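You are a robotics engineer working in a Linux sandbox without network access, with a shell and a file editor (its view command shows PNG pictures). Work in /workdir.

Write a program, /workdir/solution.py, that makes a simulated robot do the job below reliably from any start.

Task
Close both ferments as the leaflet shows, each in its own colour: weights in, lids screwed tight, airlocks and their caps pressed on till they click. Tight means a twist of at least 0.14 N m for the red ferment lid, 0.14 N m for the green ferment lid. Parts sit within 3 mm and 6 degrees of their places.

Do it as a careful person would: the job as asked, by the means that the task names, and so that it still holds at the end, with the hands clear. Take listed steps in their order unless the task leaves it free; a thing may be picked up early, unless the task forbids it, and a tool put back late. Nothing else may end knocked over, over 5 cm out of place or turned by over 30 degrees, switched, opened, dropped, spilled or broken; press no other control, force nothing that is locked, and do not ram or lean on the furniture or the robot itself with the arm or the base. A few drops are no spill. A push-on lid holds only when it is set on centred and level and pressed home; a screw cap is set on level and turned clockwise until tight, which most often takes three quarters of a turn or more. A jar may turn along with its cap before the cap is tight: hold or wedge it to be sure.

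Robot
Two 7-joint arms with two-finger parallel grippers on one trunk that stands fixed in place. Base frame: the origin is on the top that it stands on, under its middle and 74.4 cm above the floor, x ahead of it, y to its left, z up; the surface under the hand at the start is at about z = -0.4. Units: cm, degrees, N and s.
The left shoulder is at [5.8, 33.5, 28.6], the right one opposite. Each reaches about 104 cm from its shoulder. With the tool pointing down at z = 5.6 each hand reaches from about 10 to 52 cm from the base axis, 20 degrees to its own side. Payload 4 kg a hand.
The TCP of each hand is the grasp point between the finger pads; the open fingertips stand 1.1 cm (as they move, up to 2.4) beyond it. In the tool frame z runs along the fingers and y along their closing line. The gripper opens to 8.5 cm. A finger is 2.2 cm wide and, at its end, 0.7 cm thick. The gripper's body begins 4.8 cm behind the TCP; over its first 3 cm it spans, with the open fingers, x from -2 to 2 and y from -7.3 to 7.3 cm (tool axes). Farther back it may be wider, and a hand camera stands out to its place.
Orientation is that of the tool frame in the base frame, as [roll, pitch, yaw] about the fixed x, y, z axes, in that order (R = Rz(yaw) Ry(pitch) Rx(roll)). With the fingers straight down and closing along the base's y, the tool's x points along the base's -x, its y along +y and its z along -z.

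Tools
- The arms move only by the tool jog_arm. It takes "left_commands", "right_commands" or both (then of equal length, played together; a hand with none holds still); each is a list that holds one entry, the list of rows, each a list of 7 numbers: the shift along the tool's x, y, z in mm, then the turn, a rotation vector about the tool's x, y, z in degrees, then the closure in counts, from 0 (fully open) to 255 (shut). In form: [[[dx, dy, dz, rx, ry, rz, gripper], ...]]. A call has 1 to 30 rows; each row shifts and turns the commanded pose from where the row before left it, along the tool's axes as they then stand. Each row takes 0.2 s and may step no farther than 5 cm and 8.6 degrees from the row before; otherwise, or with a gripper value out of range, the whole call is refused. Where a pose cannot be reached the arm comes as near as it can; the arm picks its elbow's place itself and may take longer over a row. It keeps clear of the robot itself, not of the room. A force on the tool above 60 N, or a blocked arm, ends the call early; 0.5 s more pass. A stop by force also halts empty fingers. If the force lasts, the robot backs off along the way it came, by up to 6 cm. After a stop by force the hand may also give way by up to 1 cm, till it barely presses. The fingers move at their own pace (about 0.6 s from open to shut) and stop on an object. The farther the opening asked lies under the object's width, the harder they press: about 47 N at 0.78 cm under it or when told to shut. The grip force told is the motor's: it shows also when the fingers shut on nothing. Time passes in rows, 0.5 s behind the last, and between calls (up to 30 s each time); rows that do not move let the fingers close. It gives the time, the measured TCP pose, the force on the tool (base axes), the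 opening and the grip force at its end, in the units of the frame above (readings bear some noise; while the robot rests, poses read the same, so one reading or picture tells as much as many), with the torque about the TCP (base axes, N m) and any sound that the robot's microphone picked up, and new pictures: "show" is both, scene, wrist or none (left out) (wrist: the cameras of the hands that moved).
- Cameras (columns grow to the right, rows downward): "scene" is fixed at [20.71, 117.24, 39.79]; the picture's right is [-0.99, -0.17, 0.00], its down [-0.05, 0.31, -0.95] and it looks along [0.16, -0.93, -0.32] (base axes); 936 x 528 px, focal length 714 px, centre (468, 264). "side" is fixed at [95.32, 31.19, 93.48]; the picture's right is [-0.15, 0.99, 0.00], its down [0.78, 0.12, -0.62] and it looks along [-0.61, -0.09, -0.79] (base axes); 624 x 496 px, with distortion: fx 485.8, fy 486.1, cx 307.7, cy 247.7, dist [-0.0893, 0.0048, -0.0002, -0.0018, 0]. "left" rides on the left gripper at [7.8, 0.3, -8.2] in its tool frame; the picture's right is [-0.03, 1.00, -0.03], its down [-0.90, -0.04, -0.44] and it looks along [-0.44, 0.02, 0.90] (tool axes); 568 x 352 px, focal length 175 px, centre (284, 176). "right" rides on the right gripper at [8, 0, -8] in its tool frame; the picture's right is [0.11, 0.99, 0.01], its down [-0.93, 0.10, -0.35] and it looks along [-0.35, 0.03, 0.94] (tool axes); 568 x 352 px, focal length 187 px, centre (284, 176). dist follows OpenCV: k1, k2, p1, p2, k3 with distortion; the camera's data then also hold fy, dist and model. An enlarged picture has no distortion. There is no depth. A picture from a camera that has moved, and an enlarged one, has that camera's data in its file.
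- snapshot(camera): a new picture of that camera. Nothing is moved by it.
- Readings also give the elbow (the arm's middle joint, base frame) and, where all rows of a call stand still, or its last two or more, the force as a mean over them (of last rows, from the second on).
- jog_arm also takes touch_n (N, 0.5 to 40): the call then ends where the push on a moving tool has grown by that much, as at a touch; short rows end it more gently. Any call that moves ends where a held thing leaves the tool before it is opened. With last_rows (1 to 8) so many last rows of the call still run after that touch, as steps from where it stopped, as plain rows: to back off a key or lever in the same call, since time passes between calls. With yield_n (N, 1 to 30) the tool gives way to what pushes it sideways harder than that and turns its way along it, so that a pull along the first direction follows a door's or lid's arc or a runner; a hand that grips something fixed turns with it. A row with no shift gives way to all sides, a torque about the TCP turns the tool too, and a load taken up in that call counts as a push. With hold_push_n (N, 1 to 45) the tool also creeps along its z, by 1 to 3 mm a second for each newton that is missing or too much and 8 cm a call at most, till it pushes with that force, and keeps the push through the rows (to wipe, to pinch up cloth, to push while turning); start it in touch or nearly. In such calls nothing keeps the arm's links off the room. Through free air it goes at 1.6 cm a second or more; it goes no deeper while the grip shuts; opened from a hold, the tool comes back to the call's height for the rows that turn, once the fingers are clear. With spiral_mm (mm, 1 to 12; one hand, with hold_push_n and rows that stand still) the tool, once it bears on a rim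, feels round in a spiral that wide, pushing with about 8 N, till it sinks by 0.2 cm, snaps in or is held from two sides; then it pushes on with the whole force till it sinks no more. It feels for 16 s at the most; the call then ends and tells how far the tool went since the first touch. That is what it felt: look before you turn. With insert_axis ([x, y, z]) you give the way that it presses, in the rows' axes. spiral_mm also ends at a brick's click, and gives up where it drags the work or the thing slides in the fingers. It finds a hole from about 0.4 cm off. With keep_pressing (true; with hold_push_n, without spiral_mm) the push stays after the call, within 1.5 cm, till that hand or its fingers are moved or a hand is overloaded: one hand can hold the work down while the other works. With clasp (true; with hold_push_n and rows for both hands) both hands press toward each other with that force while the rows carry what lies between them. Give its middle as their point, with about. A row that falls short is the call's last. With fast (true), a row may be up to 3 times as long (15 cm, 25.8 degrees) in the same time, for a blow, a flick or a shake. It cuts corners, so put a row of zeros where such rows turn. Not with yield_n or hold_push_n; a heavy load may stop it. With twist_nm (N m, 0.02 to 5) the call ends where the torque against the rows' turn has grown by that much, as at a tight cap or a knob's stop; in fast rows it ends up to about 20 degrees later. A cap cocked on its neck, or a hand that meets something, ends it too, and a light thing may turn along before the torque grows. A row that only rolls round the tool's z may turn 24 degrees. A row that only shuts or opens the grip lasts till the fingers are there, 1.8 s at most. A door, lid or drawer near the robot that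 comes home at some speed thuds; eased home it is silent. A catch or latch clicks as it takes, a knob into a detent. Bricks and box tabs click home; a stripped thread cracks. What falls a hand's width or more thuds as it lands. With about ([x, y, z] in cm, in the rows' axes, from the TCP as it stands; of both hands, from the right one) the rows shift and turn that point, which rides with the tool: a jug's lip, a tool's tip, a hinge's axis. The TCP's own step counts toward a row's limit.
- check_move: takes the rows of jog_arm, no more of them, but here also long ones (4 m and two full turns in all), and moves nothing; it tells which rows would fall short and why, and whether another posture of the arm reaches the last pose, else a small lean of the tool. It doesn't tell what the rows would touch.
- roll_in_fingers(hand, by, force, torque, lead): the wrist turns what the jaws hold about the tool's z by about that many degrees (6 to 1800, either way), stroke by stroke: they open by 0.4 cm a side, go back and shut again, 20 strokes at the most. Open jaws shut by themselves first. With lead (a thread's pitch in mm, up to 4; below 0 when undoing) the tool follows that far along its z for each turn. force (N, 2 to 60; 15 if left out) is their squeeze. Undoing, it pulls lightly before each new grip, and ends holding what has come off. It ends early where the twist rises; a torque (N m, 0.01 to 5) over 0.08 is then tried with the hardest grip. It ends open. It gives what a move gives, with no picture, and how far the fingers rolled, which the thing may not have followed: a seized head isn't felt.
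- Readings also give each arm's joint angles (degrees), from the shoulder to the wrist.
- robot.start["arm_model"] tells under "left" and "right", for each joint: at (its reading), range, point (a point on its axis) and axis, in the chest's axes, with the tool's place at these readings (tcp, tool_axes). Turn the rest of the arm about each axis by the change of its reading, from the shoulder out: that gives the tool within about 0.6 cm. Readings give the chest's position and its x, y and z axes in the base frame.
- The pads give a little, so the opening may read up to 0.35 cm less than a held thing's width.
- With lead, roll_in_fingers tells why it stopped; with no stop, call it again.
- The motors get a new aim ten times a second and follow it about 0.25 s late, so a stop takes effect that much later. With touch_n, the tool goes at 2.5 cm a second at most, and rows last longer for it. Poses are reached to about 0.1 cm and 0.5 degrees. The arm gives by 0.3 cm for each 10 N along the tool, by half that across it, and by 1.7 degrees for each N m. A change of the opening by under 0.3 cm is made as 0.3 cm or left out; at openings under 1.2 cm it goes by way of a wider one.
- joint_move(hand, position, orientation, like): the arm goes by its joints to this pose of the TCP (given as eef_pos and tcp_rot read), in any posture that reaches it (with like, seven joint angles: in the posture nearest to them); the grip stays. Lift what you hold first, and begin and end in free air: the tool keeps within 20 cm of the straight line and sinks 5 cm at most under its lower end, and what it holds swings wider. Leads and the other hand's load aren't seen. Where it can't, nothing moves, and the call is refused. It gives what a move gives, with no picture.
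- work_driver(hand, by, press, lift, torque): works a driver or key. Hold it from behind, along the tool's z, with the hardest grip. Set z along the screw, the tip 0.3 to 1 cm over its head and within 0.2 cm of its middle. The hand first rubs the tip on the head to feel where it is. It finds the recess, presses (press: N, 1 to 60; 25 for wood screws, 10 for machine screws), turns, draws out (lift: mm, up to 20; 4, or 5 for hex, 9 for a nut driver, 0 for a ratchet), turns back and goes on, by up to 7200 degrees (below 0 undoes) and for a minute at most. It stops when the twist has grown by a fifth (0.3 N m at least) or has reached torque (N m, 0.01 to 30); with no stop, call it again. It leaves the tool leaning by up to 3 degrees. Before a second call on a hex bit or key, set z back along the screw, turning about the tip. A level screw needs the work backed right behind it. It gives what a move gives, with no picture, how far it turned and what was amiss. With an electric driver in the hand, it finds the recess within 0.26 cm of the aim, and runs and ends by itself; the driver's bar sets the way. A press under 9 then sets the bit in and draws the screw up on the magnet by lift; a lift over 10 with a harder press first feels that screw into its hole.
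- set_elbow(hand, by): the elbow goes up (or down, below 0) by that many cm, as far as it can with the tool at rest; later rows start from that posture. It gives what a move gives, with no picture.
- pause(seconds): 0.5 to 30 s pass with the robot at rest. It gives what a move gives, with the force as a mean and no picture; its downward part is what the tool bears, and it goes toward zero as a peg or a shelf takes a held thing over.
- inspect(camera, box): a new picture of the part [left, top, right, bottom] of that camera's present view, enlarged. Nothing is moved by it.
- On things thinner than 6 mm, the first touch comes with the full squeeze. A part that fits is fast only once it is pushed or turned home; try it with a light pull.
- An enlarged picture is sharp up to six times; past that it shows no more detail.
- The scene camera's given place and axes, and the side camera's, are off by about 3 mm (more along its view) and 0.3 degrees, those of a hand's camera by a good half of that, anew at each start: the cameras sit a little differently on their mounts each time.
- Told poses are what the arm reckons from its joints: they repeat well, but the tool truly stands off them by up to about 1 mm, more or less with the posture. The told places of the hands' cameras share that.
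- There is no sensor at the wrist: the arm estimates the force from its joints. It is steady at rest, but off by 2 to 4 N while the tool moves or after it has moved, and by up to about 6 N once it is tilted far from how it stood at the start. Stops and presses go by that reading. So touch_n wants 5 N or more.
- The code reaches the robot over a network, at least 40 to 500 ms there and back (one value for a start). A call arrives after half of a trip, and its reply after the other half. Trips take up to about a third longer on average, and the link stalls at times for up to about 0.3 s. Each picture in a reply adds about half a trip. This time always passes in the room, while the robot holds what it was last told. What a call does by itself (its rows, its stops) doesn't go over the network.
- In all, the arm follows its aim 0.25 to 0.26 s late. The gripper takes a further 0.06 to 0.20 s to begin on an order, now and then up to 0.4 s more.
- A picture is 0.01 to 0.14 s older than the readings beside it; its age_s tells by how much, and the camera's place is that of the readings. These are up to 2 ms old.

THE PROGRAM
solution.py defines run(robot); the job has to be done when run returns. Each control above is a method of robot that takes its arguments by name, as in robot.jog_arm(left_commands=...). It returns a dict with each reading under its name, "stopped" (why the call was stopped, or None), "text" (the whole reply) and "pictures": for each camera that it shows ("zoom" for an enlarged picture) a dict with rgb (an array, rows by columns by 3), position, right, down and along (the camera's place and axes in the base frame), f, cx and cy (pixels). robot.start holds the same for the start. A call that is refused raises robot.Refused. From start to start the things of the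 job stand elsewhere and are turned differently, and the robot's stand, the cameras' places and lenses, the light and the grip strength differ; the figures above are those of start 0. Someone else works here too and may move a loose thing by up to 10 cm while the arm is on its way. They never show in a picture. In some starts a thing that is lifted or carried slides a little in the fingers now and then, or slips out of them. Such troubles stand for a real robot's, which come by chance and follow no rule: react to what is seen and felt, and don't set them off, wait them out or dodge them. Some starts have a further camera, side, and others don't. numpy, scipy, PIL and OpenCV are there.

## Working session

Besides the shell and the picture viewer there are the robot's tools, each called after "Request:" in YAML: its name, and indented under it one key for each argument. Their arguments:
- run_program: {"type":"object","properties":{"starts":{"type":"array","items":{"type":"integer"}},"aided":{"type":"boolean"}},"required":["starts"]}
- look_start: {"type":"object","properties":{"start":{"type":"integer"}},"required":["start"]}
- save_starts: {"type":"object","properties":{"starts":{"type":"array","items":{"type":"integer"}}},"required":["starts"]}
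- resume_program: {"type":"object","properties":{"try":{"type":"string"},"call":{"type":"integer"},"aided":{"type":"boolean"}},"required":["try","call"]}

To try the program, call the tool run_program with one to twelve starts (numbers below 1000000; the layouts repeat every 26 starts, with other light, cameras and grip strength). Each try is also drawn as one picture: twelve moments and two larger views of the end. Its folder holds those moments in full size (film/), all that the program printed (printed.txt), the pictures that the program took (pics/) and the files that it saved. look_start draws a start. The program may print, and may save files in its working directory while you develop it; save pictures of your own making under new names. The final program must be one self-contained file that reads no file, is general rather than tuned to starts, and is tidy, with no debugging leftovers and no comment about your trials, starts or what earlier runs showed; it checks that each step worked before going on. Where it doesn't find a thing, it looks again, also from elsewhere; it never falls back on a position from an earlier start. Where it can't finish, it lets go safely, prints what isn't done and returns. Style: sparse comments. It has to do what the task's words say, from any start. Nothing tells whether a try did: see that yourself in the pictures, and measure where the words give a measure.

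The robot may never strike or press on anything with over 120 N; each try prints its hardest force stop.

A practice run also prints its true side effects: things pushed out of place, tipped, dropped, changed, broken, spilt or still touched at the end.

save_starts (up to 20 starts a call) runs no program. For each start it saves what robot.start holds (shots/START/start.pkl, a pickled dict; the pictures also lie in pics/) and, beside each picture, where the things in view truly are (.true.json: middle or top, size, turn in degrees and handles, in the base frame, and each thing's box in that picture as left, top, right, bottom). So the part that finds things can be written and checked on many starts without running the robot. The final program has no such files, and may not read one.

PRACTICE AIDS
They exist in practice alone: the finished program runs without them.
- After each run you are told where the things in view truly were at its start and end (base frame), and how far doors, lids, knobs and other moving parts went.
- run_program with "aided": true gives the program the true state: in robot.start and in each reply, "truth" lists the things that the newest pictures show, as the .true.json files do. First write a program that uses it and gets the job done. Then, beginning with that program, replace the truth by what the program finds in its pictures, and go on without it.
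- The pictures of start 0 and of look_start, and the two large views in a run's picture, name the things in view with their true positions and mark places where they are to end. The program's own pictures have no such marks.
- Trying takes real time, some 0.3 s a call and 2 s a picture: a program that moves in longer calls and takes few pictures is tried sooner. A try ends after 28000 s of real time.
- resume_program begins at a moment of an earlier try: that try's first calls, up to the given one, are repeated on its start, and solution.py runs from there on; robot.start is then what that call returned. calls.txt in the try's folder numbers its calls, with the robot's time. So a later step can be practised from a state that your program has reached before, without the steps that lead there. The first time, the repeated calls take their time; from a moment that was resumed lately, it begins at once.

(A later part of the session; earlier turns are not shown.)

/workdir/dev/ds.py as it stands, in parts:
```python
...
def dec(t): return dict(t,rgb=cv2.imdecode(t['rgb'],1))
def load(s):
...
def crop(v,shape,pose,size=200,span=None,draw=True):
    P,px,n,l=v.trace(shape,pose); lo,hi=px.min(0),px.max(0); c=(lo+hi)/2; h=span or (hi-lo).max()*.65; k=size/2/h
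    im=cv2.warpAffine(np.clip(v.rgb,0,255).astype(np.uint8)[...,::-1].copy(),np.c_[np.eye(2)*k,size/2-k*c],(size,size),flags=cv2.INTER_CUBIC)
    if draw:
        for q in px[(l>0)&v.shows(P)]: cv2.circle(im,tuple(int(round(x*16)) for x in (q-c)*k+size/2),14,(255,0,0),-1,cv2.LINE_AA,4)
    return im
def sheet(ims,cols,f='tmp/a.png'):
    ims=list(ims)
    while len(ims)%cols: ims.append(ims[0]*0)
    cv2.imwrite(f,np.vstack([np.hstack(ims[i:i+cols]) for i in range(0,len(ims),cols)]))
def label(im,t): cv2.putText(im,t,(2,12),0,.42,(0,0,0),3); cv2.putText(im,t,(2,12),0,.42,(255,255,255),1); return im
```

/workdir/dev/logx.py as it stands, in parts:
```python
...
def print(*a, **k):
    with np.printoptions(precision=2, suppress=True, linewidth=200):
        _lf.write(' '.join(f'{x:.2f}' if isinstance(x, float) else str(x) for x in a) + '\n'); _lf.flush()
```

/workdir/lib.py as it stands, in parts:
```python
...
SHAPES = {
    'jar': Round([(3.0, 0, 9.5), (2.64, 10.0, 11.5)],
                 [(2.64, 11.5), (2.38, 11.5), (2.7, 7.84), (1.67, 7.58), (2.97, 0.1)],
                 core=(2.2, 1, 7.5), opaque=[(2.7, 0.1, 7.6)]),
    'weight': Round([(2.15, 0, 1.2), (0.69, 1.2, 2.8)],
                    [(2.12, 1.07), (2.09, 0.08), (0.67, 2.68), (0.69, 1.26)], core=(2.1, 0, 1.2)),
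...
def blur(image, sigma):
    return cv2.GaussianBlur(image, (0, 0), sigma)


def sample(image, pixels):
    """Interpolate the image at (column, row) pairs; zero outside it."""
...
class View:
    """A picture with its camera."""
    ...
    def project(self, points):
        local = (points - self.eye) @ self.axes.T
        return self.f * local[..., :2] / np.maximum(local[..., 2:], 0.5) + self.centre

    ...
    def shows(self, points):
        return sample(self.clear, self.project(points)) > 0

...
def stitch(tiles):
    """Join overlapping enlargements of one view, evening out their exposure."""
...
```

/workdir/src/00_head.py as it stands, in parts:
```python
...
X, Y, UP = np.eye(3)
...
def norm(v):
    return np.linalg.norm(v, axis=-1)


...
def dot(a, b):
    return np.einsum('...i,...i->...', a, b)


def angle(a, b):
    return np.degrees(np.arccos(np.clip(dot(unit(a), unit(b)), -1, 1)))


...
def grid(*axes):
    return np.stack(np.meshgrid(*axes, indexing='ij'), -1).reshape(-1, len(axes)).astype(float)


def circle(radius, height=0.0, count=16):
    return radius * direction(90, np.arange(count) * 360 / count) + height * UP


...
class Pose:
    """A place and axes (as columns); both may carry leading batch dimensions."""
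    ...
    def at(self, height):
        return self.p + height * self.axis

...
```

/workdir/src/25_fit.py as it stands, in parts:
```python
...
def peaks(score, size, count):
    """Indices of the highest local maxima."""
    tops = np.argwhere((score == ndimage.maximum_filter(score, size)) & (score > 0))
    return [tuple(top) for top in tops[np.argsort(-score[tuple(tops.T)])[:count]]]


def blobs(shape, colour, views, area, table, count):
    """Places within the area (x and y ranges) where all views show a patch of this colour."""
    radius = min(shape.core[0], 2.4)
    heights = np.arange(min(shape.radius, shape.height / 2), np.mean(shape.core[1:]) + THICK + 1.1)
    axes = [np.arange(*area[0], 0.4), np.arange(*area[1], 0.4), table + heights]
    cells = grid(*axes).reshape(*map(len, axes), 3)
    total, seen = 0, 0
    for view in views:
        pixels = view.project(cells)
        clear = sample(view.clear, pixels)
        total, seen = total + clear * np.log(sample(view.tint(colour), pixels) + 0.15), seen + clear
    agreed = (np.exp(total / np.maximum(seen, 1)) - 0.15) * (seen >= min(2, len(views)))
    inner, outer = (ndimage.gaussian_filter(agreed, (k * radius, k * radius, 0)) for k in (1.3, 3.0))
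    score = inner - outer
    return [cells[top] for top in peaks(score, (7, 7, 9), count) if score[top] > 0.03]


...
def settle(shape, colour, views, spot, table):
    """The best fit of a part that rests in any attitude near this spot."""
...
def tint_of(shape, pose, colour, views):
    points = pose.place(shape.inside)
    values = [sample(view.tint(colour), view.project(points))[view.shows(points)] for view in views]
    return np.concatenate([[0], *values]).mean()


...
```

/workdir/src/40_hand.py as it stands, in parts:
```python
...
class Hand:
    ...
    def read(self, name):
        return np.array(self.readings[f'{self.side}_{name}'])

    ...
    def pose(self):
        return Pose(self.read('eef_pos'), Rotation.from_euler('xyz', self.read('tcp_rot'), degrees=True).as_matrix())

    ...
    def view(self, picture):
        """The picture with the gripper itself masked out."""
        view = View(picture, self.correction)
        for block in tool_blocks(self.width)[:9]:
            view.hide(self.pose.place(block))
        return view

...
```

Request:
run_program:
  starts: [10,14,15,33,37,18]
  aided: true

```text
start 10: the program ran to its end; ended at 143 s after 78 calls; force stops 0; side effects: none; picture: runs/010_start10/film.png
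truly, at the start (base frame, cm): ferment stand middle [31.8, 20.0, 1.2], turned -107.0 degrees; chilli jar middle [43.4, 41.8, 6.5], turned -86.0 degrees; pickle weight middle [28.6, 40.5, 1.8], turned 89.0 degrees; airlock bell middle [46.5, 60.9, 2.7], turned -140.0 degrees; gherkin jar middle [30.7, -27.6, 6.5], turned -102.0 degrees; pickle weight middle [37.5, -13.9, 1.7], turned 73.0 degrees; airlock bell middle [30.3, -7.9, 2.7], turned 60.0 degrees; red ferment lid middle [34.9, 51.2, 1.8], turned -95.0 degrees; red airlock middle [37.4, 38.9, 2.4], turned -59.0 degrees; red airlock cap middle [39.4, 61.2, 1.4], turned 68.0 degrees; green ferment lid middle [22.4, -18.0, 1.8], turned -96.0 degrees; green airlock middle [31.5, -18.9, 5.0], turned -96.0 degrees; green airlock cap middle [23.8, -8.3, 1.4], turned -100.0 degrees; enamel tray middle [58.3, 10.2, 0.8], turned -98.0 degrees; butter muslin middle [60.7, 13.2, 2.8], its own corners [[48.2, 17.5, 3.5], [55.6, 6.3, 0.0], [59.9, 1.7, 1.6], [60.7, 13.8, 6.2]], 28% lying open; chilli board middle [39.3, 50.4, 0.8], turned -95.0 degrees
truly, at the end (base frame, cm): ferment stand middle [31.8, 20.0, 1.2], turned -107.0 degrees; chilli jar middle [43.4, 41.8, 6.5], turned -86.0 degrees; pickle weight middle [28.6, 40.5, 1.8], turned 89.0 degrees; airlock bell middle [46.5, 60.9, 2.7], turned -140.0 degrees; gherkin jar middle [30.7, -27.6, 6.5], turned -102.0 degrees; pickle weight middle [37.5, -13.9, 1.7], turned 73.0 degrees; airlock bell middle [30.3, -7.9, 2.7], turned 60.0 degrees; red ferment lid middle [34.9, 51.2, 1.8], turned -95.0 degrees; red airlock middle [37.4, 38.9, 2.4], turned -59.0 degrees; red airlock cap middle [39.4, 61.2, 1.4], turned 68.0 degrees; green ferment lid middle [22.4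, -18.0, 1.8], turned -96.0 degrees; green airlock middle [31.5, -18.9, 5.0], turned -96.0 degrees; green airlock cap middle [23.8, -8.3, 1.4], turned -100.0 degrees; address label middle [13.1, -68.2, 7.1], turned -101.0 degrees; label feeder middle [15.6, -68.7, 3.3], turned -101.0 degrees; fruit leather box middle [2.0, -60.0, 1.3], turned -97.0 degrees
<frozen runpy>:88: UserWarning: Gimbal lock detected. Setting third angle to zero since it is not possible to uniquely determine all angles.

start 14: the program ran to its end; ended at 115 s after 78 calls; force stops 0; side effects: none; picture: runs/010_start14/film.png
truly, at the start (base frame, cm): ferment stand middle [20.6, 9.0, 1.5], turned -51.0 degrees; chilli jar middle [25.9, 41.9, 6.8], turned 102.0 degrees; pickle weight middle [18.0, 40.1, 2.5], turned 165.0 degrees; airlock bell middle [24.4, 60.3, 3.0], turned 146.0 degrees; gherkin jar middle [41.7, -24.8, 6.8], turned -79.0 degrees; pickle weight middle [32.9, -27.7, 2.5], turned -73.0 degrees; airlock bell middle [42.0, -11.7, 3.0], turned -38.0 degrees; red ferment lid middle [20.0, 50.1, 2.1], turned 1.0 degrees; red airlock middle [28.0, 50.7, 2.7], turned -54.0 degrees; red airlock cap middle [12.1, 58.7, 1.7], turned -73.0 degrees; green ferment lid middle [30.4, -19.0, 2.1], turned -73.0 degrees; green airlock middle [39.2, -16.4, 5.3], turned -73.0 degrees; green airlock cap middle [24.3, -11.7, 1.7], turned 142.0 degrees; ferment leaflet middle [49.9, 54.9, 13.1], turned -83.0 degrees; butter muslin middle [52.6, 19.0, 3.0], its own corners [[39.3, 19.0, 3.7], [50.0, 10.8, 0.3], [55.5, 8.0, 1.8], [52.4, 19.6, 6.5]], 28% lying open; enamel tray middle [51.3, 15.4, 1.1], turned -79.0 degrees
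truly, at the end (base frame, cm): ferment stand middle [20.6, 9.0, 1.5], turned -51.0 degrees; chilli jar middle [25.9, 41.9, 6.8], turned 102.0 degrees; pickle weight middle [18.0, 40.1, 2.5], turned 165.0 degrees; airlock bell middle [24.4, 60.3, 3.0], turned 146.0 degrees; gherkin jar middle [41.7, -24.8, 6.8], turned -79.0 degrees; pickle weight middle [32.9, -27.7, 2.5], turned -73.0 degrees; airlock bell middle [42.0, -11.7, 3.0], turned -38.0 degrees; red ferment lid middle [20.0, 50.1, 2.1], turned 1.0 degrees; red airlock middle [28.0, 50.7, 2.7], turned -54.0 degrees; red airlock cap middle [12.1, 58.7, 1.7], turned -73.0 degrees; green ferment lid middle [30.4, -19.0, 2.1], turned -73.0 degrees; green airlock middle [39.2, -16.4, 5.3], turned -73.0 degrees; green airlock cap middle [24.3, -11.7, 1.7], turned 142.0 degrees; little jam jar middle [16.8, -69.5, 3.3], turned -70.0 degrees; fruit leather box middle [30.5, -63.5, 1.6], turned -122.0 degrees; little honey jar middle [18.5, -80.4, 3.3], turned -70.0 degrees
<frozen runpy>:88: UserWarning: Gimbal lock detected. Setting third angle to zero since it is not possible to uniquely determine all angles.

start 15: the program ran to its end; ended at 134 s after 78 calls; force stops 0; side effects: none; picture: runs/010_start15/film.png
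truly, at the start (base frame, cm): ferment stand middle [19.3, -10.4, 1.2], turned -95.0 degrees; chilli jar middle [26.3, 18.0, 6.5], turned 10.0 degrees; pickle weight middle [16.9, 17.8, 2.1], turned -4.0 degrees; airlock bell middle [28.6, 41.6, 2.6], turned -53.0 degrees; gherkin jar middle [30.8, -46.9, 6.5], turned -85.0 degrees; pickle weight middle [21.8, -48.9, 2.1], turned -79.0 degrees; airlock bell middle [25.8, -31.7, 2.6], turned 41.0 degrees; red ferment lid middle [21.4, 26.9, 1.7], turned -111.0 degrees; red airlock middle [27.8, 23.9, 2.3], turned -43.0 degrees; red airlock cap middle [17.7, 41.8, 1.4], turned 29.0 degrees; green ferment lid middle [20.1, -40.1, 1.7], turned -79.0 degrees; green airlock middle [39.2, -27.4, 1.1], turned 180.0 degrees; green airlock cap middle [23.2, -27.4, 1.4], turned -16.0 degrees; ferment leaflet middle [53.5, 33.1, 12.8], turned -91.0 degrees; blue t-shirt middle [53.9, -43.6, 2.6], its own corners (two of the hem, then the upper outer ends) [[62.1, -42.3, -0.3], [54.2, -45.6, -0.3], [47.5, -41.3, -0.4], [58.8, -51.0, -0.4]], the middle of its top edge [43.2, -45.2, -0.3], 19% lying open; enamel tray middle [53.7, -4.6, 0.8], turned -95.0 degrees
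truly, at the end (base frame, cm): ferment stand middle [19.3, -10.4, 1.2], turned -95.0 degrees; chilli jar middle [26.3, 18.0, 6.5], turned 10.0 degrees; pickle weight middle [16.9, 17.8, 2.1], turned -4.0 degrees; airlock bell middle [28.6, 41.6, 2.6], turned -53.0 degrees; gherkin jar middle [30.8, -46.9, 6.5], turned -85.0 degrees; pickle weight middle [21.8, -48.9, 2.1], turned -79.0 degrees; airlock bell middle [25.8, -31.7, 2.6], turned 41.0 degrees; red ferment lid middle [21.4, 26.9, 1.7], turned -111.0 degrees; red airlock middle [27.8, 23.9, 2.3], turned -43.0 degrees; red airlock cap middle [17.7, 41.8, 1.4], turned 29.0 degrees; green ferment lid middle [20.1, -40.1, 1.7], turned -79.0 degrees; green airlock middle [39.2, -27.4, 1.1], turned 180.0 degrees; green airlock cap middle [23.2, -27.4, 1.4], turned -16.0 degrees; address label middle [18.5, -91.9, 7.0], turned -91.0 degrees
<frozen runpy>:88: UserWarning: Gimbal lock detected. Setting third angle to zero since it is not possible to uniquely determine all angles.

start 33: the program ran to its end; ended at 123 s after 78 calls; force stops 0; side effects: none; picture: runs/010_start33/film.png
truly, at the start (base frame, cm): ferment stand middle [31.1, -8.3, 0.7], turned -107.0 degrees; chilli jar middle [41.7, 28.1, 4.4], turned 101.0 degrees; pickle weight middle [27.3, 21.8, 1.7], turned -131.0 degrees; airlock bell middle [28.1, 43.0, 2.2], turned 159.0 degrees; gherkin jar middle [43.2, -44.8, 6.0], turned -86.0 degrees; pickle weight middle [34.2, -46.6, 1.7], turned -80.0 degrees; airlock bell middle [34.7, -26.1, 2.2], turned 1.0 degrees; red ferment lid middle [20.3, 32.7, 1.3], turned -78.0 degrees; red airlock middle [27.1, 37.3, 1.9], turned -58.0 degrees; red airlock cap middle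 [30.4, -28.0, 0.9], turned 160.0 degrees; green ferment lid middle [32.7, -37.7, 1.3], turned -80.0 degrees; green airlock middle [41.8, -36.2, 4.5], turned -80.0 degrees; green airlock cap middle [18.3, 43.6, 0.9], turned -50.0 degrees; ferment leaflet middle [51.7, 40.0, 12.3], turned -75.0 degrees; butter muslin middle [59.1, 6.5, 2.3], its own corners [[45.9, 5.1, 3.0], [57.3, -1.9, -0.5], [63.2, -4.2, 1.1], [58.7, 7.1, 5.6]], 28% lying open; enamel tray middle [58.1, 2.8, 0.3], turned -74.0 degrees
truly, at the end (base frame, cm): ferment stand middle [31.1, -8.3, 0.7], turned -107.0 degrees; chilli jar middle [41.7, 28.1, 4.4], turned 101.0 degrees; pickle weight middle [27.3, 21.8, 1.7], turned -131.0 degrees; airlock bell middle [28.1, 43.0, 2.2], turned 159.0 degrees; gherkin jar middle [43.2, -44.8, 6.0], turned -86.0 degrees; pickle weight middle [34.2, -46.6, 1.7], turned -80.0 degrees; airlock bell middle [34.7, -26.1, 2.2], turned 1.0 degrees; red ferment lid middle [20.3, 32.7, 1.3], turned -78.0 degrees; red airlock middle [27.1, 37.3, 1.9], turned -58.0 degrees; red airlock cap middle [30.4, -28.0, 0.9], turned 160.0 degrees; green ferment lid middle [32.7, -37.7, 1.3], turned -80.0 degrees; green airlock middle [41.8, -36.2, 4.5], turned -80.0 degrees; green airlock cap middle [18.3, 43.6, 0.9], turned -50.0 degrees; fruit leather box middle [29.3, -79.1, 3.6], turned -128.0 degrees
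<frozen runpy>:88: UserWarning: Gimbal lock detected. Setting third angle to zero since it is not possible to uniquely determine all angles.

start 37: the program ran to its end; ended at 117 s after 78 calls; force stops 0; side effects: none; picture: runs/010_start37/film.png
truly, at the start (base frame, cm): ferment stand middle [31.7, 21.1, 1.2], turned -68.0 degrees; chilli jar middle [52.4, 39.8, 4.9], turned -21.0 degrees; pickle weight middle [31.8, 39.7, 1.8], turned 132.0 degrees; airlock bell middle [39.4, 59.0, 2.6], turned -61.0 degrees; gherkin jar middle [31.9, -24.9, 6.5], turned -101.0 degrees; pickle weight middle [22.7, -24.4, 2.1], turned -95.0 degrees; airlock bell middle [32.1, -6.4, 2.6], turned 104.0 degrees; red ferment lid middle [35.1, 62.3, 1.7], turned 55.0 degrees; red airlock middle [20.9, 51.6, 1.1], turned -9.0 degrees; red airlock cap middle [47.4, 59.0, 1.4], turned 159.0 degrees; green ferment lid middle [23.5, -15.5, 1.7], turned -95.0 degrees; green airlock middle [42.3, -11.7, 1.1], turned -5.0 degrees; green airlock cap middle [36.6, -18.3, 1.4], turned -4.0 degrees; ferment leaflet middle [65.5, 48.7, 12.8], turned -94.0 degrees; chilli board middle [38.7, 52.2, 0.7], turned -99.0 degrees; gherkin board middle [27.9, -16.4, 0.7], turned -95.0 degrees
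truly, at the end (base frame, cm): ferment stand middle [31.7, 21.1, 1.2], turned -68.0 degrees; chilli jar middle [52.4, 39.8, 4.9], turned -21.0 degrees; pickle weight middle [31.8, 39.7, 1.8], turned 132.0 degrees; airlock bell middle [39.4, 59.0, 2.6], turned -61.0 degrees; gherkin jar middle [31.9, -24.9, 6.5], turned -101.0 degrees; pickle weight middle [22.7, -24.4, 2.1], turned -95.0 degrees; airlock bell middle [32.1, -6.4, 2.6], turned 104.0 degrees; red ferment lid middle [35.1, 62.3, 1.7], turned 55.0 degrees; red airlock middle [20.9, 51.6, 1.1], turned -9.0 degrees; red airlock cap middle [47.4, 59.0, 1.4], turned 159.0 degrees; green ferment lid middle [23.5, -15.5, 1.7], turned -95.0 degrees; green airlock middle [42.3, -11.7, 1.1], turned -5.0 degrees; green airlock cap middle [36.6, -18.3, 1.4], turned -4.0 degrees; address label middle [16.2, -68.3, 7.0], turned -99.0 degrees; label feeder middle [18.8, -68.7, 3.3], turned -99.0 degrees; fruit leather box middle [4.8, -60.4, 4.0], turned 173.0 degrees
<frozen runpy>:88: UserWarning: Gimbal lock detected. Setting third angle to zero since it is not possible to uniquely determine all angles.

start 18: the program ran to its end; ended at 145 s after 78 calls; force stops 0; side effects: none; picture: runs/010_start18/film.png
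truly, at the start (base frame, cm): ferment stand middle [20.8, -7.1, 1.1], turned -119.0 degrees; chilli jar middle [37.2, 22.3, 6.4], turned -110.0 degrees; pickle weight middle [26.7, 22.3, 2.1], turned -98.0 degrees; airlock bell middle [36.1, 35.5, 2.6], turned -147.0 degrees; gherkin jar middle [24.4, -50.4, 6.4], turned -105.0 degrees; pickle weight middle [15.3, -49.4, 2.1], turned -99.0 degrees; airlock bell middle [24.7, -31.3, 2.6], turned 159.0 degrees; red ferment lid middle [28.0, 31.2, 1.7], turned -98.0 degrees; red airlock middle [29.0, 39.8, 2.3], turned -77.0 degrees; red airlock cap middle [21.6, 24.5, 1.0], turned -9.0 degrees; green ferment lid middle [16.6, -40.5, 1.7], turned -99.0 degrees; green airlock middle [41.0, -44.0, 1.1], turned -18.0 degrees; green airlock cap middle [15.4, -28.6, 1.3], turned 146.0 degrees; butter muslin middle [53.8, -10.9, 2.7], its own corners [[40.5, -9.5, 3.4], [50.2, -18.7, -0.1], [55.5, -22.2, 1.5], [53.5, -10.2, 6.1]], 28% lying open; enamel tray middle [52.0, -14.3, 0.7], turned -86.0 degrees; blue t-shirt middle [54.0, -47.9, 2.3], its own corners (two of the hem, then the upper outer ends) [[45.0, -50.2, -0.3], [52.3, -49.0, -0.4], [55.6, -53.0, 7.5], [47.1, -39.6, -0.4]], the middle of its top edge [63.8, -50.5, -0.3], 22% lying open
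truly, at the end (base frame, cm): ferment stand middle [20.8, -7.1, 1.1], turned -119.0 degrees; chilli jar middle [37.2, 22.3, 6.4], turned -110.0 degrees; pickle weight middle [26.7, 22.3, 2.1], turned -98.0 degrees; airlock bell middle [36.1, 35.5, 2.6], turned -147.0 degrees; gherkin jar middle [24.4, -50.4, 6.4], turned -105.0 degrees; pickle weight middle [15.3, -49.4, 2.1], turned -99.0 degrees; airlock bell middle [24.7, -31.3, 2.6], turned 159.0 degrees; red ferment lid middle [28.0, 31.2, 1.7], turned -98.0 degrees; red airlock middle [29.0, 39.8, 2.3], turned -77.0 degrees; red airlock cap middle [21.6, 24.5, 1.0], turned -9.0 degrees; green ferment lid middle [16.6, -40.5, 1.7], turned -99.0 degrees; green airlock middle [41.0, -44.0, 1.1], turned -18.0 degrees; green airlock cap middle [15.4, -28.6, 1.3], turned 146.0 degrees
<frozen runpy>:88: UserWarning: Gimbal lock detected. Setting third angle to zero since it is not possible to uniquely determine all angles.
```

```bash
cd /workdir && cat runs/010_start14/log.txt; cat >> dev/ds.py <<'E'
def readrec(d):
    f=open(d+'/rec.pkl','rb'); R=[]
    while True:
        try: R.append(pickle.load(f))
        except Exception: return R
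NEW=[10,14,15,33,37,18]
def load2(s):
    d=f'/workdir/runs/010_start{s}'; R=readrec(d); I=pickle.load(open(d+'/idx.pkl','rb')); vs=[]; tris=[]; T={}
    pic=lambda n:dec(next(iter(R[n][2]['pictures'].values())))
    for r in R:
        for t in r[2].get('truth',[]): T[t['name'],round(t['centre'][1]/8) if t['name'] in('pickle weight','airlock bell') else 0]=t
    def mk(p,c,cl): v=View(p,Pose(*c)); v.clear=cl; return v
    for o in I:
        tris.append([mk(pic(n),o['corr'],cl) for n,cl in o['tri']]); n,cl=o['pan']; vs.append(mk(stitch([pic(k) for k in range(n-3,n+1)]),o['corr'],cl))
    return vs,list(T.values()),tris
E
cat > tmp/t4.py <<'E'
from dev.ds import *
def surface_points(views,table):
    *others,main=views
    def texture(view):
        grey=np.log(blur(view.rgb,.7)+20); return grey-blur(grey,3)
    rows,cols=main.clear.shape
    rays=np.c_[(grid(np.arange(rows),np.arange(cols))[:,::-1]-main.centre)/main.f,np.ones(rows*cols)].reshape(rows,cols,3)@main.axes
    near=np.linspace(1/150,1/(main.eye[2]-table-29),110)
    base=texture(main); power=blur(dot(base,base),1.8); tx=[texture(v) for v in others]
    corners=np.float32([[150,60],[400,60],[400,250],[150,250]]); cr=sample(np.float32(rays),corners)
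    S=np.zeros((len(near),rows,cols),np.float32)
    for k,nv in enumerate(near):
        for v,t in zip(others,tx):
            H=cv2.getPerspectiveTransform(np.float32(v.project(main.eye-cr/cr[:,2:]/nv)),corners)
            w=cv2.warpPerspective(t,H,(cols,rows))
            S[k]+=blur(dot(base,w),1.8)/(power+blur(dot(w,w),1.8)+.0006)
    k=S.argmax(0).clip(1,len(near)-2); a,b,c=(np.take_along_axis(S,k[None]+i,0)[0] for i in(-1,0,1))
    rival=np.where(np.abs(np.arange(len(near))[:,None,None]-k)>4,S,-1).max(0)
    ok=(b>.75)&(b>rival+.12)&(main.clear>0)&(rays[...,2]<-.2)
    nv=near[k]+(near[1]-near[0])*.5*(a-c)/np.minimum(a-2*b+c,-1e-6)
    lab=np.int16(k*ok); cv2.filterSpeckles(lab,0,25,1); ok=lab>0
    return (main.eye-rays/rays[...,2:]/nv[...,None])[ok]
ims=[]
for s in NEW:
    vs,T,tris=load2(s); t0=time.time(); table=[t for t in T if t['name']=='ferment stand'][0]['foot_top_z'][0]
    Ps=[surface_points(t,table) for t in tris]; pickle.dump(Ps,open(f'data/pts{s}.pkl','wb')); P=np.vstack(Ps); print(time.time()-t0,len(P))
    P=P[(P[:,0]>0)&(P[:,0]<80)&(abs(P[:,1])<85)&(P[:,2]>table-2)]; h=np.full((160,340),-9.); np.maximum.at(h,((P[:,0]*2).astype(int),((P[:,1]+85)*2).astype(int)),P[:,2]-table)
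    im=cv2.applyColorMap(np.uint8(h.clip(0,28)*9),cv2.COLORMAP_TURBO); im[h<-8]=255; ims.append(cv2.resize(im[::-1,::-1],None,fx=2.6,fy=2.6,interpolation=0))
sheet(ims,2)
E
./py tmp/t4.py
```

```text
[-0.02  0.19  0.1 ]
[ 0.05 -0.14 -0.37]
jm 6.20 [  23.95    2.52    0.    105.4    -0.     72.07 -113.93] [  29.7    2.5    6.1  105.4   -0.2   72.3 -113.7] [35.01 20.01 29.98]
jm 8.90 [ -1.92  39.61   0.   130.9   91.9  -90.31  -9.47] [ -4.4  39.6  -3.4 130.8  92.1 -88.1  -9.7] [37.97  3.   30.01]
jm 12.60 [-71.23  -1.02   0.    90.49   0.01  90.54  71.25] [-63.6  -1.3   7.5  90.8   0.1  90.4  71.1] [15.98 61.97 39.95]
jm 5.50 [ 23.91   2.58   0.   105.34   0.    72.08  66.07] [ 25.3   2.6   1.3 105.4   0.1  72.   66. ] [ 35.03 -19.99  29.98]
jm 8.90 [ -1.91  39.62   0.   130.85  91.88 -90.32  -9.54] [ -4.3  39.7  -3.2 130.8  92.1 -88.3  -9.6] [38.01 -3.04 30.  ]
jm 10.70 [-71.19  -1.01   0.    90.47   0.    90.53  71.17] [-51.3  -1.4  19.4  90.9   0.5  90.7  70.8] [ 15.98 -62.05  39.96]
[[-175. -126. -175.    2. -175. -117. -175.]
 [ 175.  126.  175.  145.  175.  117.  175.]] [ -0.01  -0.01 -30.95] 42.08 31.44
5.920908689498901 284324
5.793902158737183 328603
5.7513267993927 336713
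5.878620862960815 327957
5.753330707550049 252065
5.687770128250122 299139
```

View /workdir/tmp/a.png

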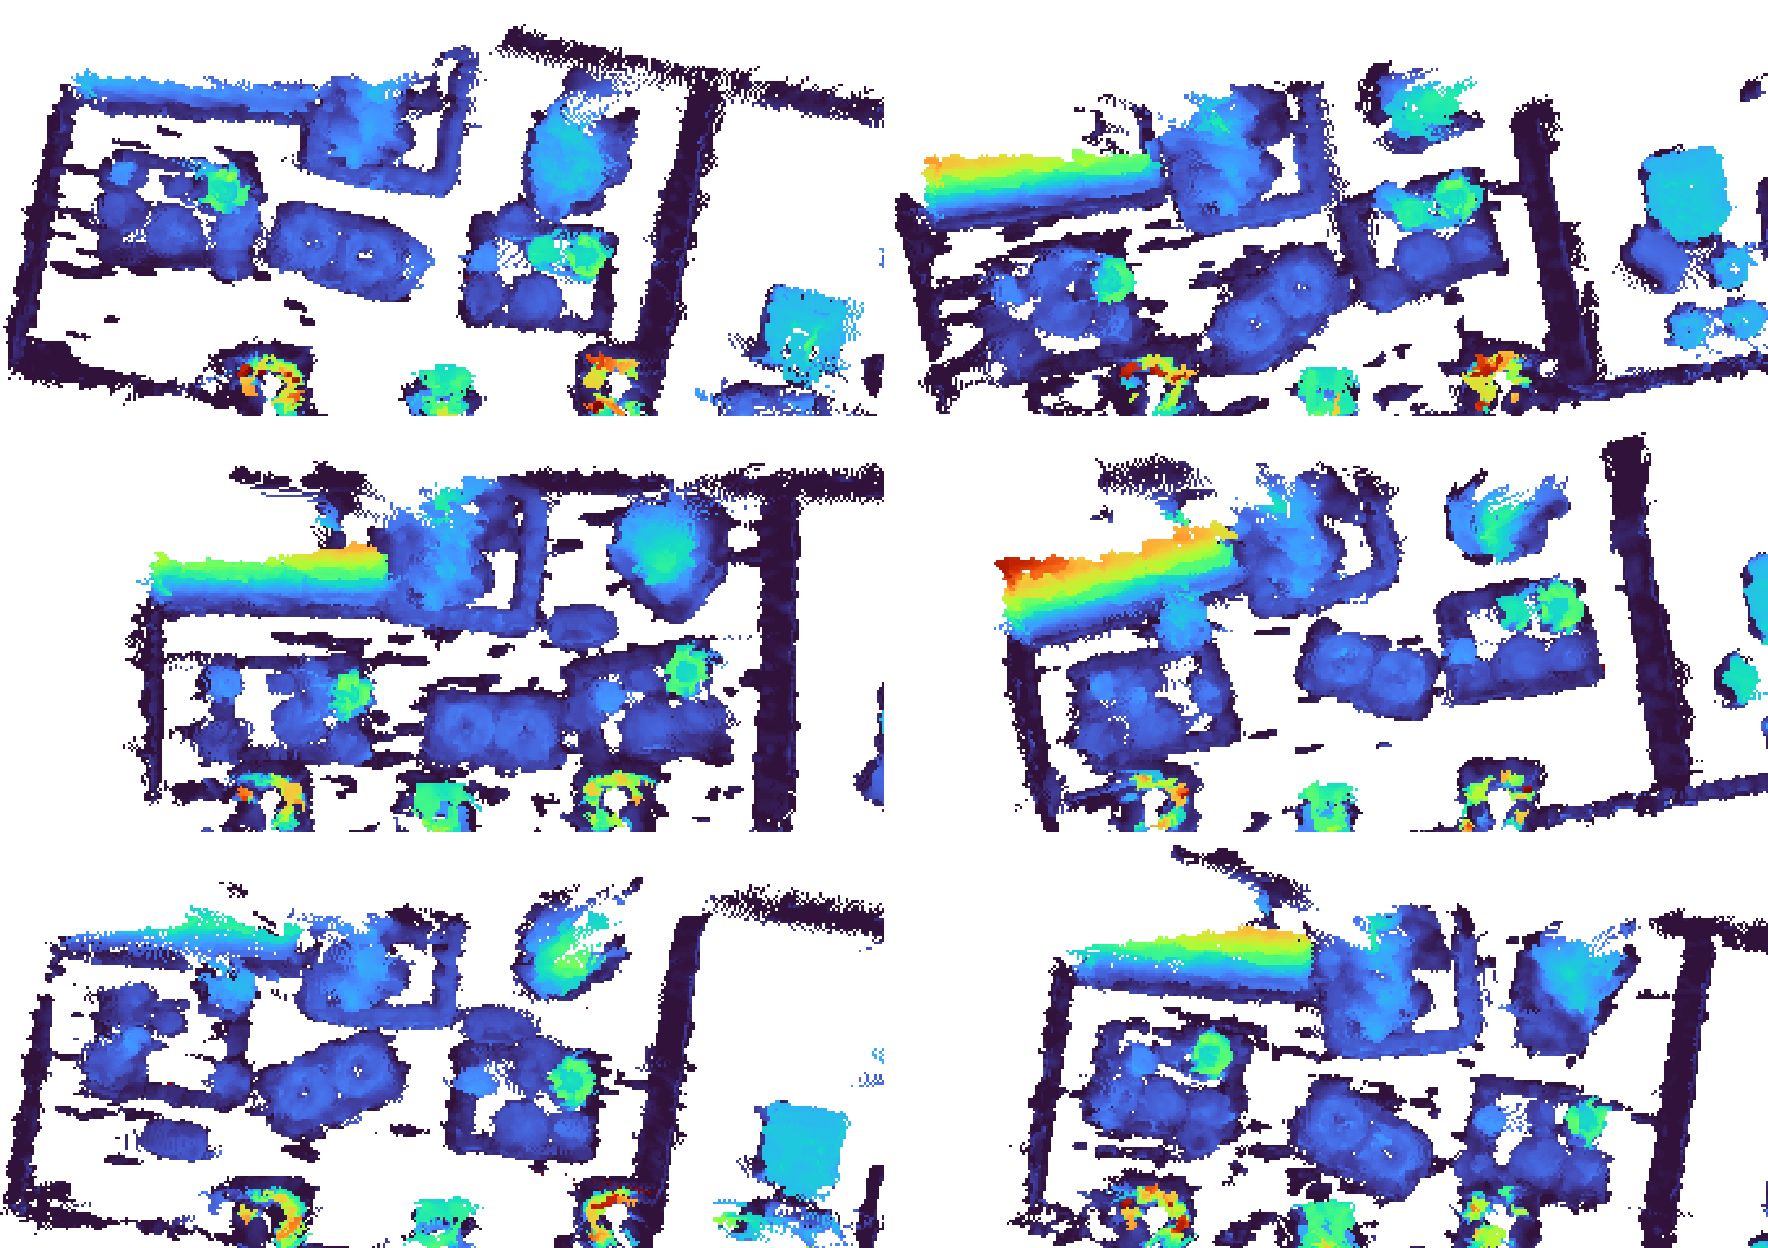

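```bash
cd /workdir && python3 - <<'E'
s=open('src/25_fit.py').read()
s=s.replace('''    inner, outer = (ndimage.gaussian_filter(agreed, (k * radius, k * radius, 0)) for k in (1.3, 3.0))
    score = inner - outer
    return [cells[top] for top in peaks(score, (7, 7, 9), count) if score[top] > 0.03]
''','''    patch = ndimage.gaussian_filter(agreed, (1.3 * radius, 1.3 * radius, 0))
    around = [np.roll(patch, at, (0, 1)) for at in np.rint(circle(shape.radius + 2.2)[:, :2] / 0.4).astype(int)]
    score = patch - np.quantile(around, 0.7, axis=0)
    return [cells[top] for top in peaks(score, (9, 9, 15), count) if score[top] > 0.05]
''')
s+='''

def surface_points(views, table):
    """Points on textured surfaces, by stereo between pictures taken a few cm apart."""
    main = views[0]
    logs = [np.log(blur(view.rgb, 0.7) + 20) for view in views]
    texture, *others = (image - blur(image, 3) for image in logs)
    power = blur(dot(texture, texture), 1.8)
    pixels = grid(*map(np.arange, power.shape))[:, ::-1].reshape(*power.shape, 2)
    rays = np.dstack([(pixels - main.centre) / main.f, np.ones_like(power)]) @ main.axes
    corners = ([120, 120, 240, 240], [200, 360, 360, 200])
    nearness, step = np.linspace(1 / 150, 1 / (main.eye[2] - table - 29), 110, retstep=True)
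    score = np.zeros((len(nearness), *power.shape), np.float32)
    for layer, near in zip(score, nearness):
        level = main.eye - rays[corners] / rays[corners][:, 2:] / near
        for view, other in zip(views[1:], others):
            move = cv2.getPerspectiveTransform(np.float32(view.project(level)), np.float32(pixels[corners]))
            moved = cv2.warpPerspective(other, move, power.shape[::-1])
            layer += blur(dot(texture, moved), 1.8) / (power + blur(dot(moved, moved), 1.8) + 0.0006)
    best = score.argmax(0).clip(1, len(nearness) - 2)
    before, here, after = (np.take_along_axis(score, best[None] + i, 0)[0] for i in (-1, 0, 1))
    for i, layer in enumerate(score):
        layer[np.abs(best - i) < 5] = -1
    sure = np.int16(best * ((here > 0.75) & (here > score.max(0) + 0.12) & (rays[..., 2] < -0.2)) * main.clear)
    cv2.filterSpeckles(sure, 0, 25, 1)
    near = nearness[best] + 0.5 * step * (before - after) / np.minimum(before - 2 * here + after, -1e-6)
    chosen = (sure > 0) & (dot(texture, texture) > power)
    return main.eye - rays[chosen] / rays[chosen][:, 2:] / near[chosen][:, None]
'''
open('src/25_fit.py','w').write(s)
E
cat > tmp/t1.py <<'E'
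from dev.ds import *
cv2.setNumThreads(1)
for s in map(int,sys.argv[1:]):
    vs,T,d=(load2 if s in NEW else load)(s); table=[t for t in T if t['name']=='ferment stand'][0]['foot_top_z'][0]; rows=[]
    for n,(k,c) in KN.items():
        sh=SHAPES[k]; tt=[t for t in T if t['name']==n]
        for r,sp in enumerate(blobs(sh,c,vs,((5,62),(-70,72)),table,12 if c=='pale' else 7)):
            f=settle(sh,c,vs,sp,table); m=f.pose.at(sh.height/2); t=min(tt,key=lambda t:norm(m-t['centre'])); e=m-t['centre']
            rows.append(dict(s=s,k=k,c=c,r=r,m=f.match,l=f.length,ti=tint_of(sh,f.pose,c,vs),e=e,tilt=angle(f.pose.axis,UP),t=t,pose=(f.pose.p,f.pose.rot),on=min(norm(m-u['centre']) for u in T if u['name'] in KN)))
    pickle.dump(rows,open(f'tmp/rows{s}.pkl','wb'))
E
cat > tmp/t1r.py <<'E'
from dev.ds import *
R=[r for s in ALL+NEW for r in pickle.load(open(f'tmp/rows{s}.pkl','rb'))]
for k,c in KN.values():
    rr=[r for r in R if (r['k'],r['c'])==(k,c)]; best={}
    for r in rr:
        if norm(r['e'])<1:
            key=(r['s'],r['t']['centre'][1])
            if key not in best or r['m']>best[key]['m']+.02: best[key]=r
    b=list(best.values()); E=np.array([r['e'] for r in b]); fl=sorted([r for r in rr if norm(r['e'])>1.5],key=lambda r:-r['m'])
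    print(k,c,len(b),'missing',[s for s in ALL+NEW if sum(r['s']==s for r in b)<(2 if c=='pale' else 1)],'maxrank',max(r['r'] for r in b),'low',[(r['s'],round(float(r['m']),2)) for r in sorted(b,key=lambda r:r['m'])[:3]],'tint',round(min(r['ti'] for r in b),2),'false',[(r['s'],round(float(r['m']),2),round(float(r['ti']),1),int(r['on'])) for r in fl[:4]])
    print('     err',E.mean(0),E.std(0),'tilt',[(r['s'],int(r['tilt']),r['t']['tilt']) for r in b if abs(r['tilt']-r['t']['tilt'])>4])
E
./py -c pass; export OMP_NUM_THREADS=1; time (./py tmp/t1.py 0 1 2 3 4 5 6 7 8 9 11 & (sleep 1; ./py tmp/t1.py 12 13 17 19 10 14 15 33 37 18); wait); ./py tmp/t1r.py
```

```text
jar red 21 missing [] maxrank 5 low [(3, 0.29), (19, 0.4), (37, 0.4)] tint 0.4 false [(0, 0.47, 0.8, 33), (0, 0.37, 0.6, 20), (18, 0.35, 0.4, 17), (10, 0.32, 0.4, 40)]
     err [ 0.03  0.02 -0.11] [0.16 0.06 0.11] tilt [(3, 63, 53), (19, 104, 72)]
jar green 21 missing [] maxrank 3 low [(1, 0.45), (10, 0.45), (18, 0.47)] tint 0.66 false [(37, 0.44, 0.5, 9), (37, 0.42, 0.5, 47), (0, 0.39, 0.4, 19), (0, 0.39, 0.4, 20)]
     err [ 0.03 -0.08 -0.19] [0.12 0.13 0.09] tilt []
weight pale 40 missing [1, 11] maxrank 7 low [(3, 0.61), (10, 0.71), (33, 0.72)] tint 0.72 false [(17, 0.5, 0.7, 29), (14, 0.49, 0.5, 1), (37, 0.47, 0.7, 11), (11, 0.47, 0.7, 18)]
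     err [ 0.03 -0.02 -0.05] [0.1  0.09 0.1 ] tilt []
bell pale 40 missing [0, 11] maxrank 11 low [(8, 0.61), (8, 0.67), (1, 0.68)] tint 0.42 false [(4, 0.65, 0.9, 14), (3, 0.56, 0.8, 27), (17, 0.55, 0.8, 29), (4, 0.53, 0.8, 13)]
     err [ 0.06 -0.02 -0.  ] [0.1  0.09 0.08] tilt [(1, 179, 0), (1, 179, 0), (2, 179, 0), (3, 179, 0), (4, 179, 0), (5, 179, 0), (6, 179, 0), (6, 179, 0), (7, 179, 0), (8, 179, 0), (12, 179, 0), (17, 179, 0), (19, 179, 0), (10, 179, 0), (14, 179, 0), (15, 179, 0), (33, 179, 0), (33, 179, 0), (37, 179, 0), (18, 179, 0)]
lid red 21 missing [] maxrank 3 low [(17, 0.68), (1, 0.75), (15, 0.75)] tint 0.87 false [(11, 0.58, 0.2, 5), (10, 0.56, 0.7, 40), (1, 0.48, 0.7, 2), (5, 0.47, 0.8, 1)]
     err [ 0.03 -0.   -0.06] [0.11 0.07 0.08] tilt []
airlock red 20 missing [15] maxrank 3 low [(33, 0.51), (7, 0.52), (12, 0.53)] tint 0.77 false [(0, 0.63, 0.7, 31), (0, 0.49, 0.7, 20), (37, 0.48, 0.8, 7), (10, 0.47, 0.6, 42)]
     err [ 0.01 -0.01 -0.04] [0.09 0.09 0.09] tilt []
cap red 21 missing [] maxrank 1 low [(8, 0.52), (4, 0.59), (15, 0.59)] tint 0.89 false [(0, 0.59, 0.9, 29), (10, 0.58, 0.8, 41), (5, 0.57, 0.3, 9), (37, 0.56, 0.9, 39)]
     err [ 0.01 -0.01 -0.06] [0.1  0.09 0.15] tilt [(0, 151, 29), (4, 151, 31), (5, 151, 29), (8, 153, 28), (15, 179, 0), (18, 153, 29)]
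lid green 21 missing [] maxrank 2 low [(12, 0.87), (9, 0.88), (1, 0.89)] tint 0.94 false [(11, 0.58, 0.2, 8), (0, 0.53, 0.3, 18), (1, 0.5, 0.9, 1), (37, 0.5, 0.7, 48)]
     err [ 0.04 -0.02 -0.05] [0.09 0.08 0.08] tilt []
airlock green 21 missing [] maxrank 6 low [(1, 0.57), (2, 0.58), (17, 0.59)] tint 0.38 false [(10, 0.52, 0.7, 34), (10, 0.52, 0.7, 23), (10, 0.48, 0.8, 32), (0, 0.48, 0.6, 20)]
     err [ 0.03 -0.02 -0.05] [0.09 0.07 0.1 ] tilt []
cap green 21 missing [] maxrank 0 low [(4, 0.59), (9, 0.61), (0, 0.63)] tint 0.97 false [(11, 0.65, 0.4, 9), (6, 0.56, 0.2, 29), (5, 0.55, 0.9, 4), (12, 0.55, 0.9, 2)]
     err [ 0.06 -0.01 -0.04] [0.1  0.08 0.09] tilt [(0, 154, 27), (4, 179, 0), (9, 178, 0)]
real	6m38.879s
user	12m8.116s
sys	0m31.508s
```

```bash
cd /workdir && cat > tmp/t1v.py <<'E'
from dev.ds import *
ims=[]
for s,k,c,true in [(3,'jar','red',1),(19,'jar','red',1),(0,'airlock','red',0),(4,'bell','pale',0),(15,'airlock','red',1),(8,'cap','red',1),(9,'cap','green',1),(0,'bell','pale',1),(1,'weight','pale',1),(11,'bell','pale',1)]:
    vs,T,d=(load2 if s in NEW else load)(s); rr=[r for r in pickle.load(open(f'tmp/rows{s}.pkl','rb')) if (r['k'],r['c'])==(k,c)]; sh=SHAPES[k]
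    if true:
        t=max([t for t in T if KN.get(t['name'])==(k,c)],key=lambda t:min(norm(Pose(*r['pose']).at(sh.height/2)-t['centre']) for r in rr))
        r=min(rr,key=lambda r:norm(Pose(*r['pose']).at(sh.height/2)-t['centre'])); P=Pose(*r['pose'])
        if norm(P.p-t['centre'])>8: P=Pose(t['centre']-UP*sh.height/2); print(s,k,'no cand',t['centre'])
    else: r=max([r for r in rr if norm(r['e'])>1.5],key=lambda r:r['m']); P=Pose(*r['pose']); print(s,k,P.p)
    w=sorted([v for v in vs if v.shows(P.at(sh.height/2))],key=lambda v:norm(v.eye-P.p))
    ims+=([label(crop(v,sh,P),f'{s} {k} n{len(w)}') for v in w[:3]]+[np.zeros((200,200,3),np.uint8)]*3)[:3]
sheet(ims,9)
E
./py tmp/t1v.py
```

```text
0 airlock [  5.25 -62.49   7.42]
4 bell [55.16 35.72  0.16]
0 bell no cand [31.2, -11.5, 2.7]
11 bell no cand [32.1, -6.4, 2.6]
```

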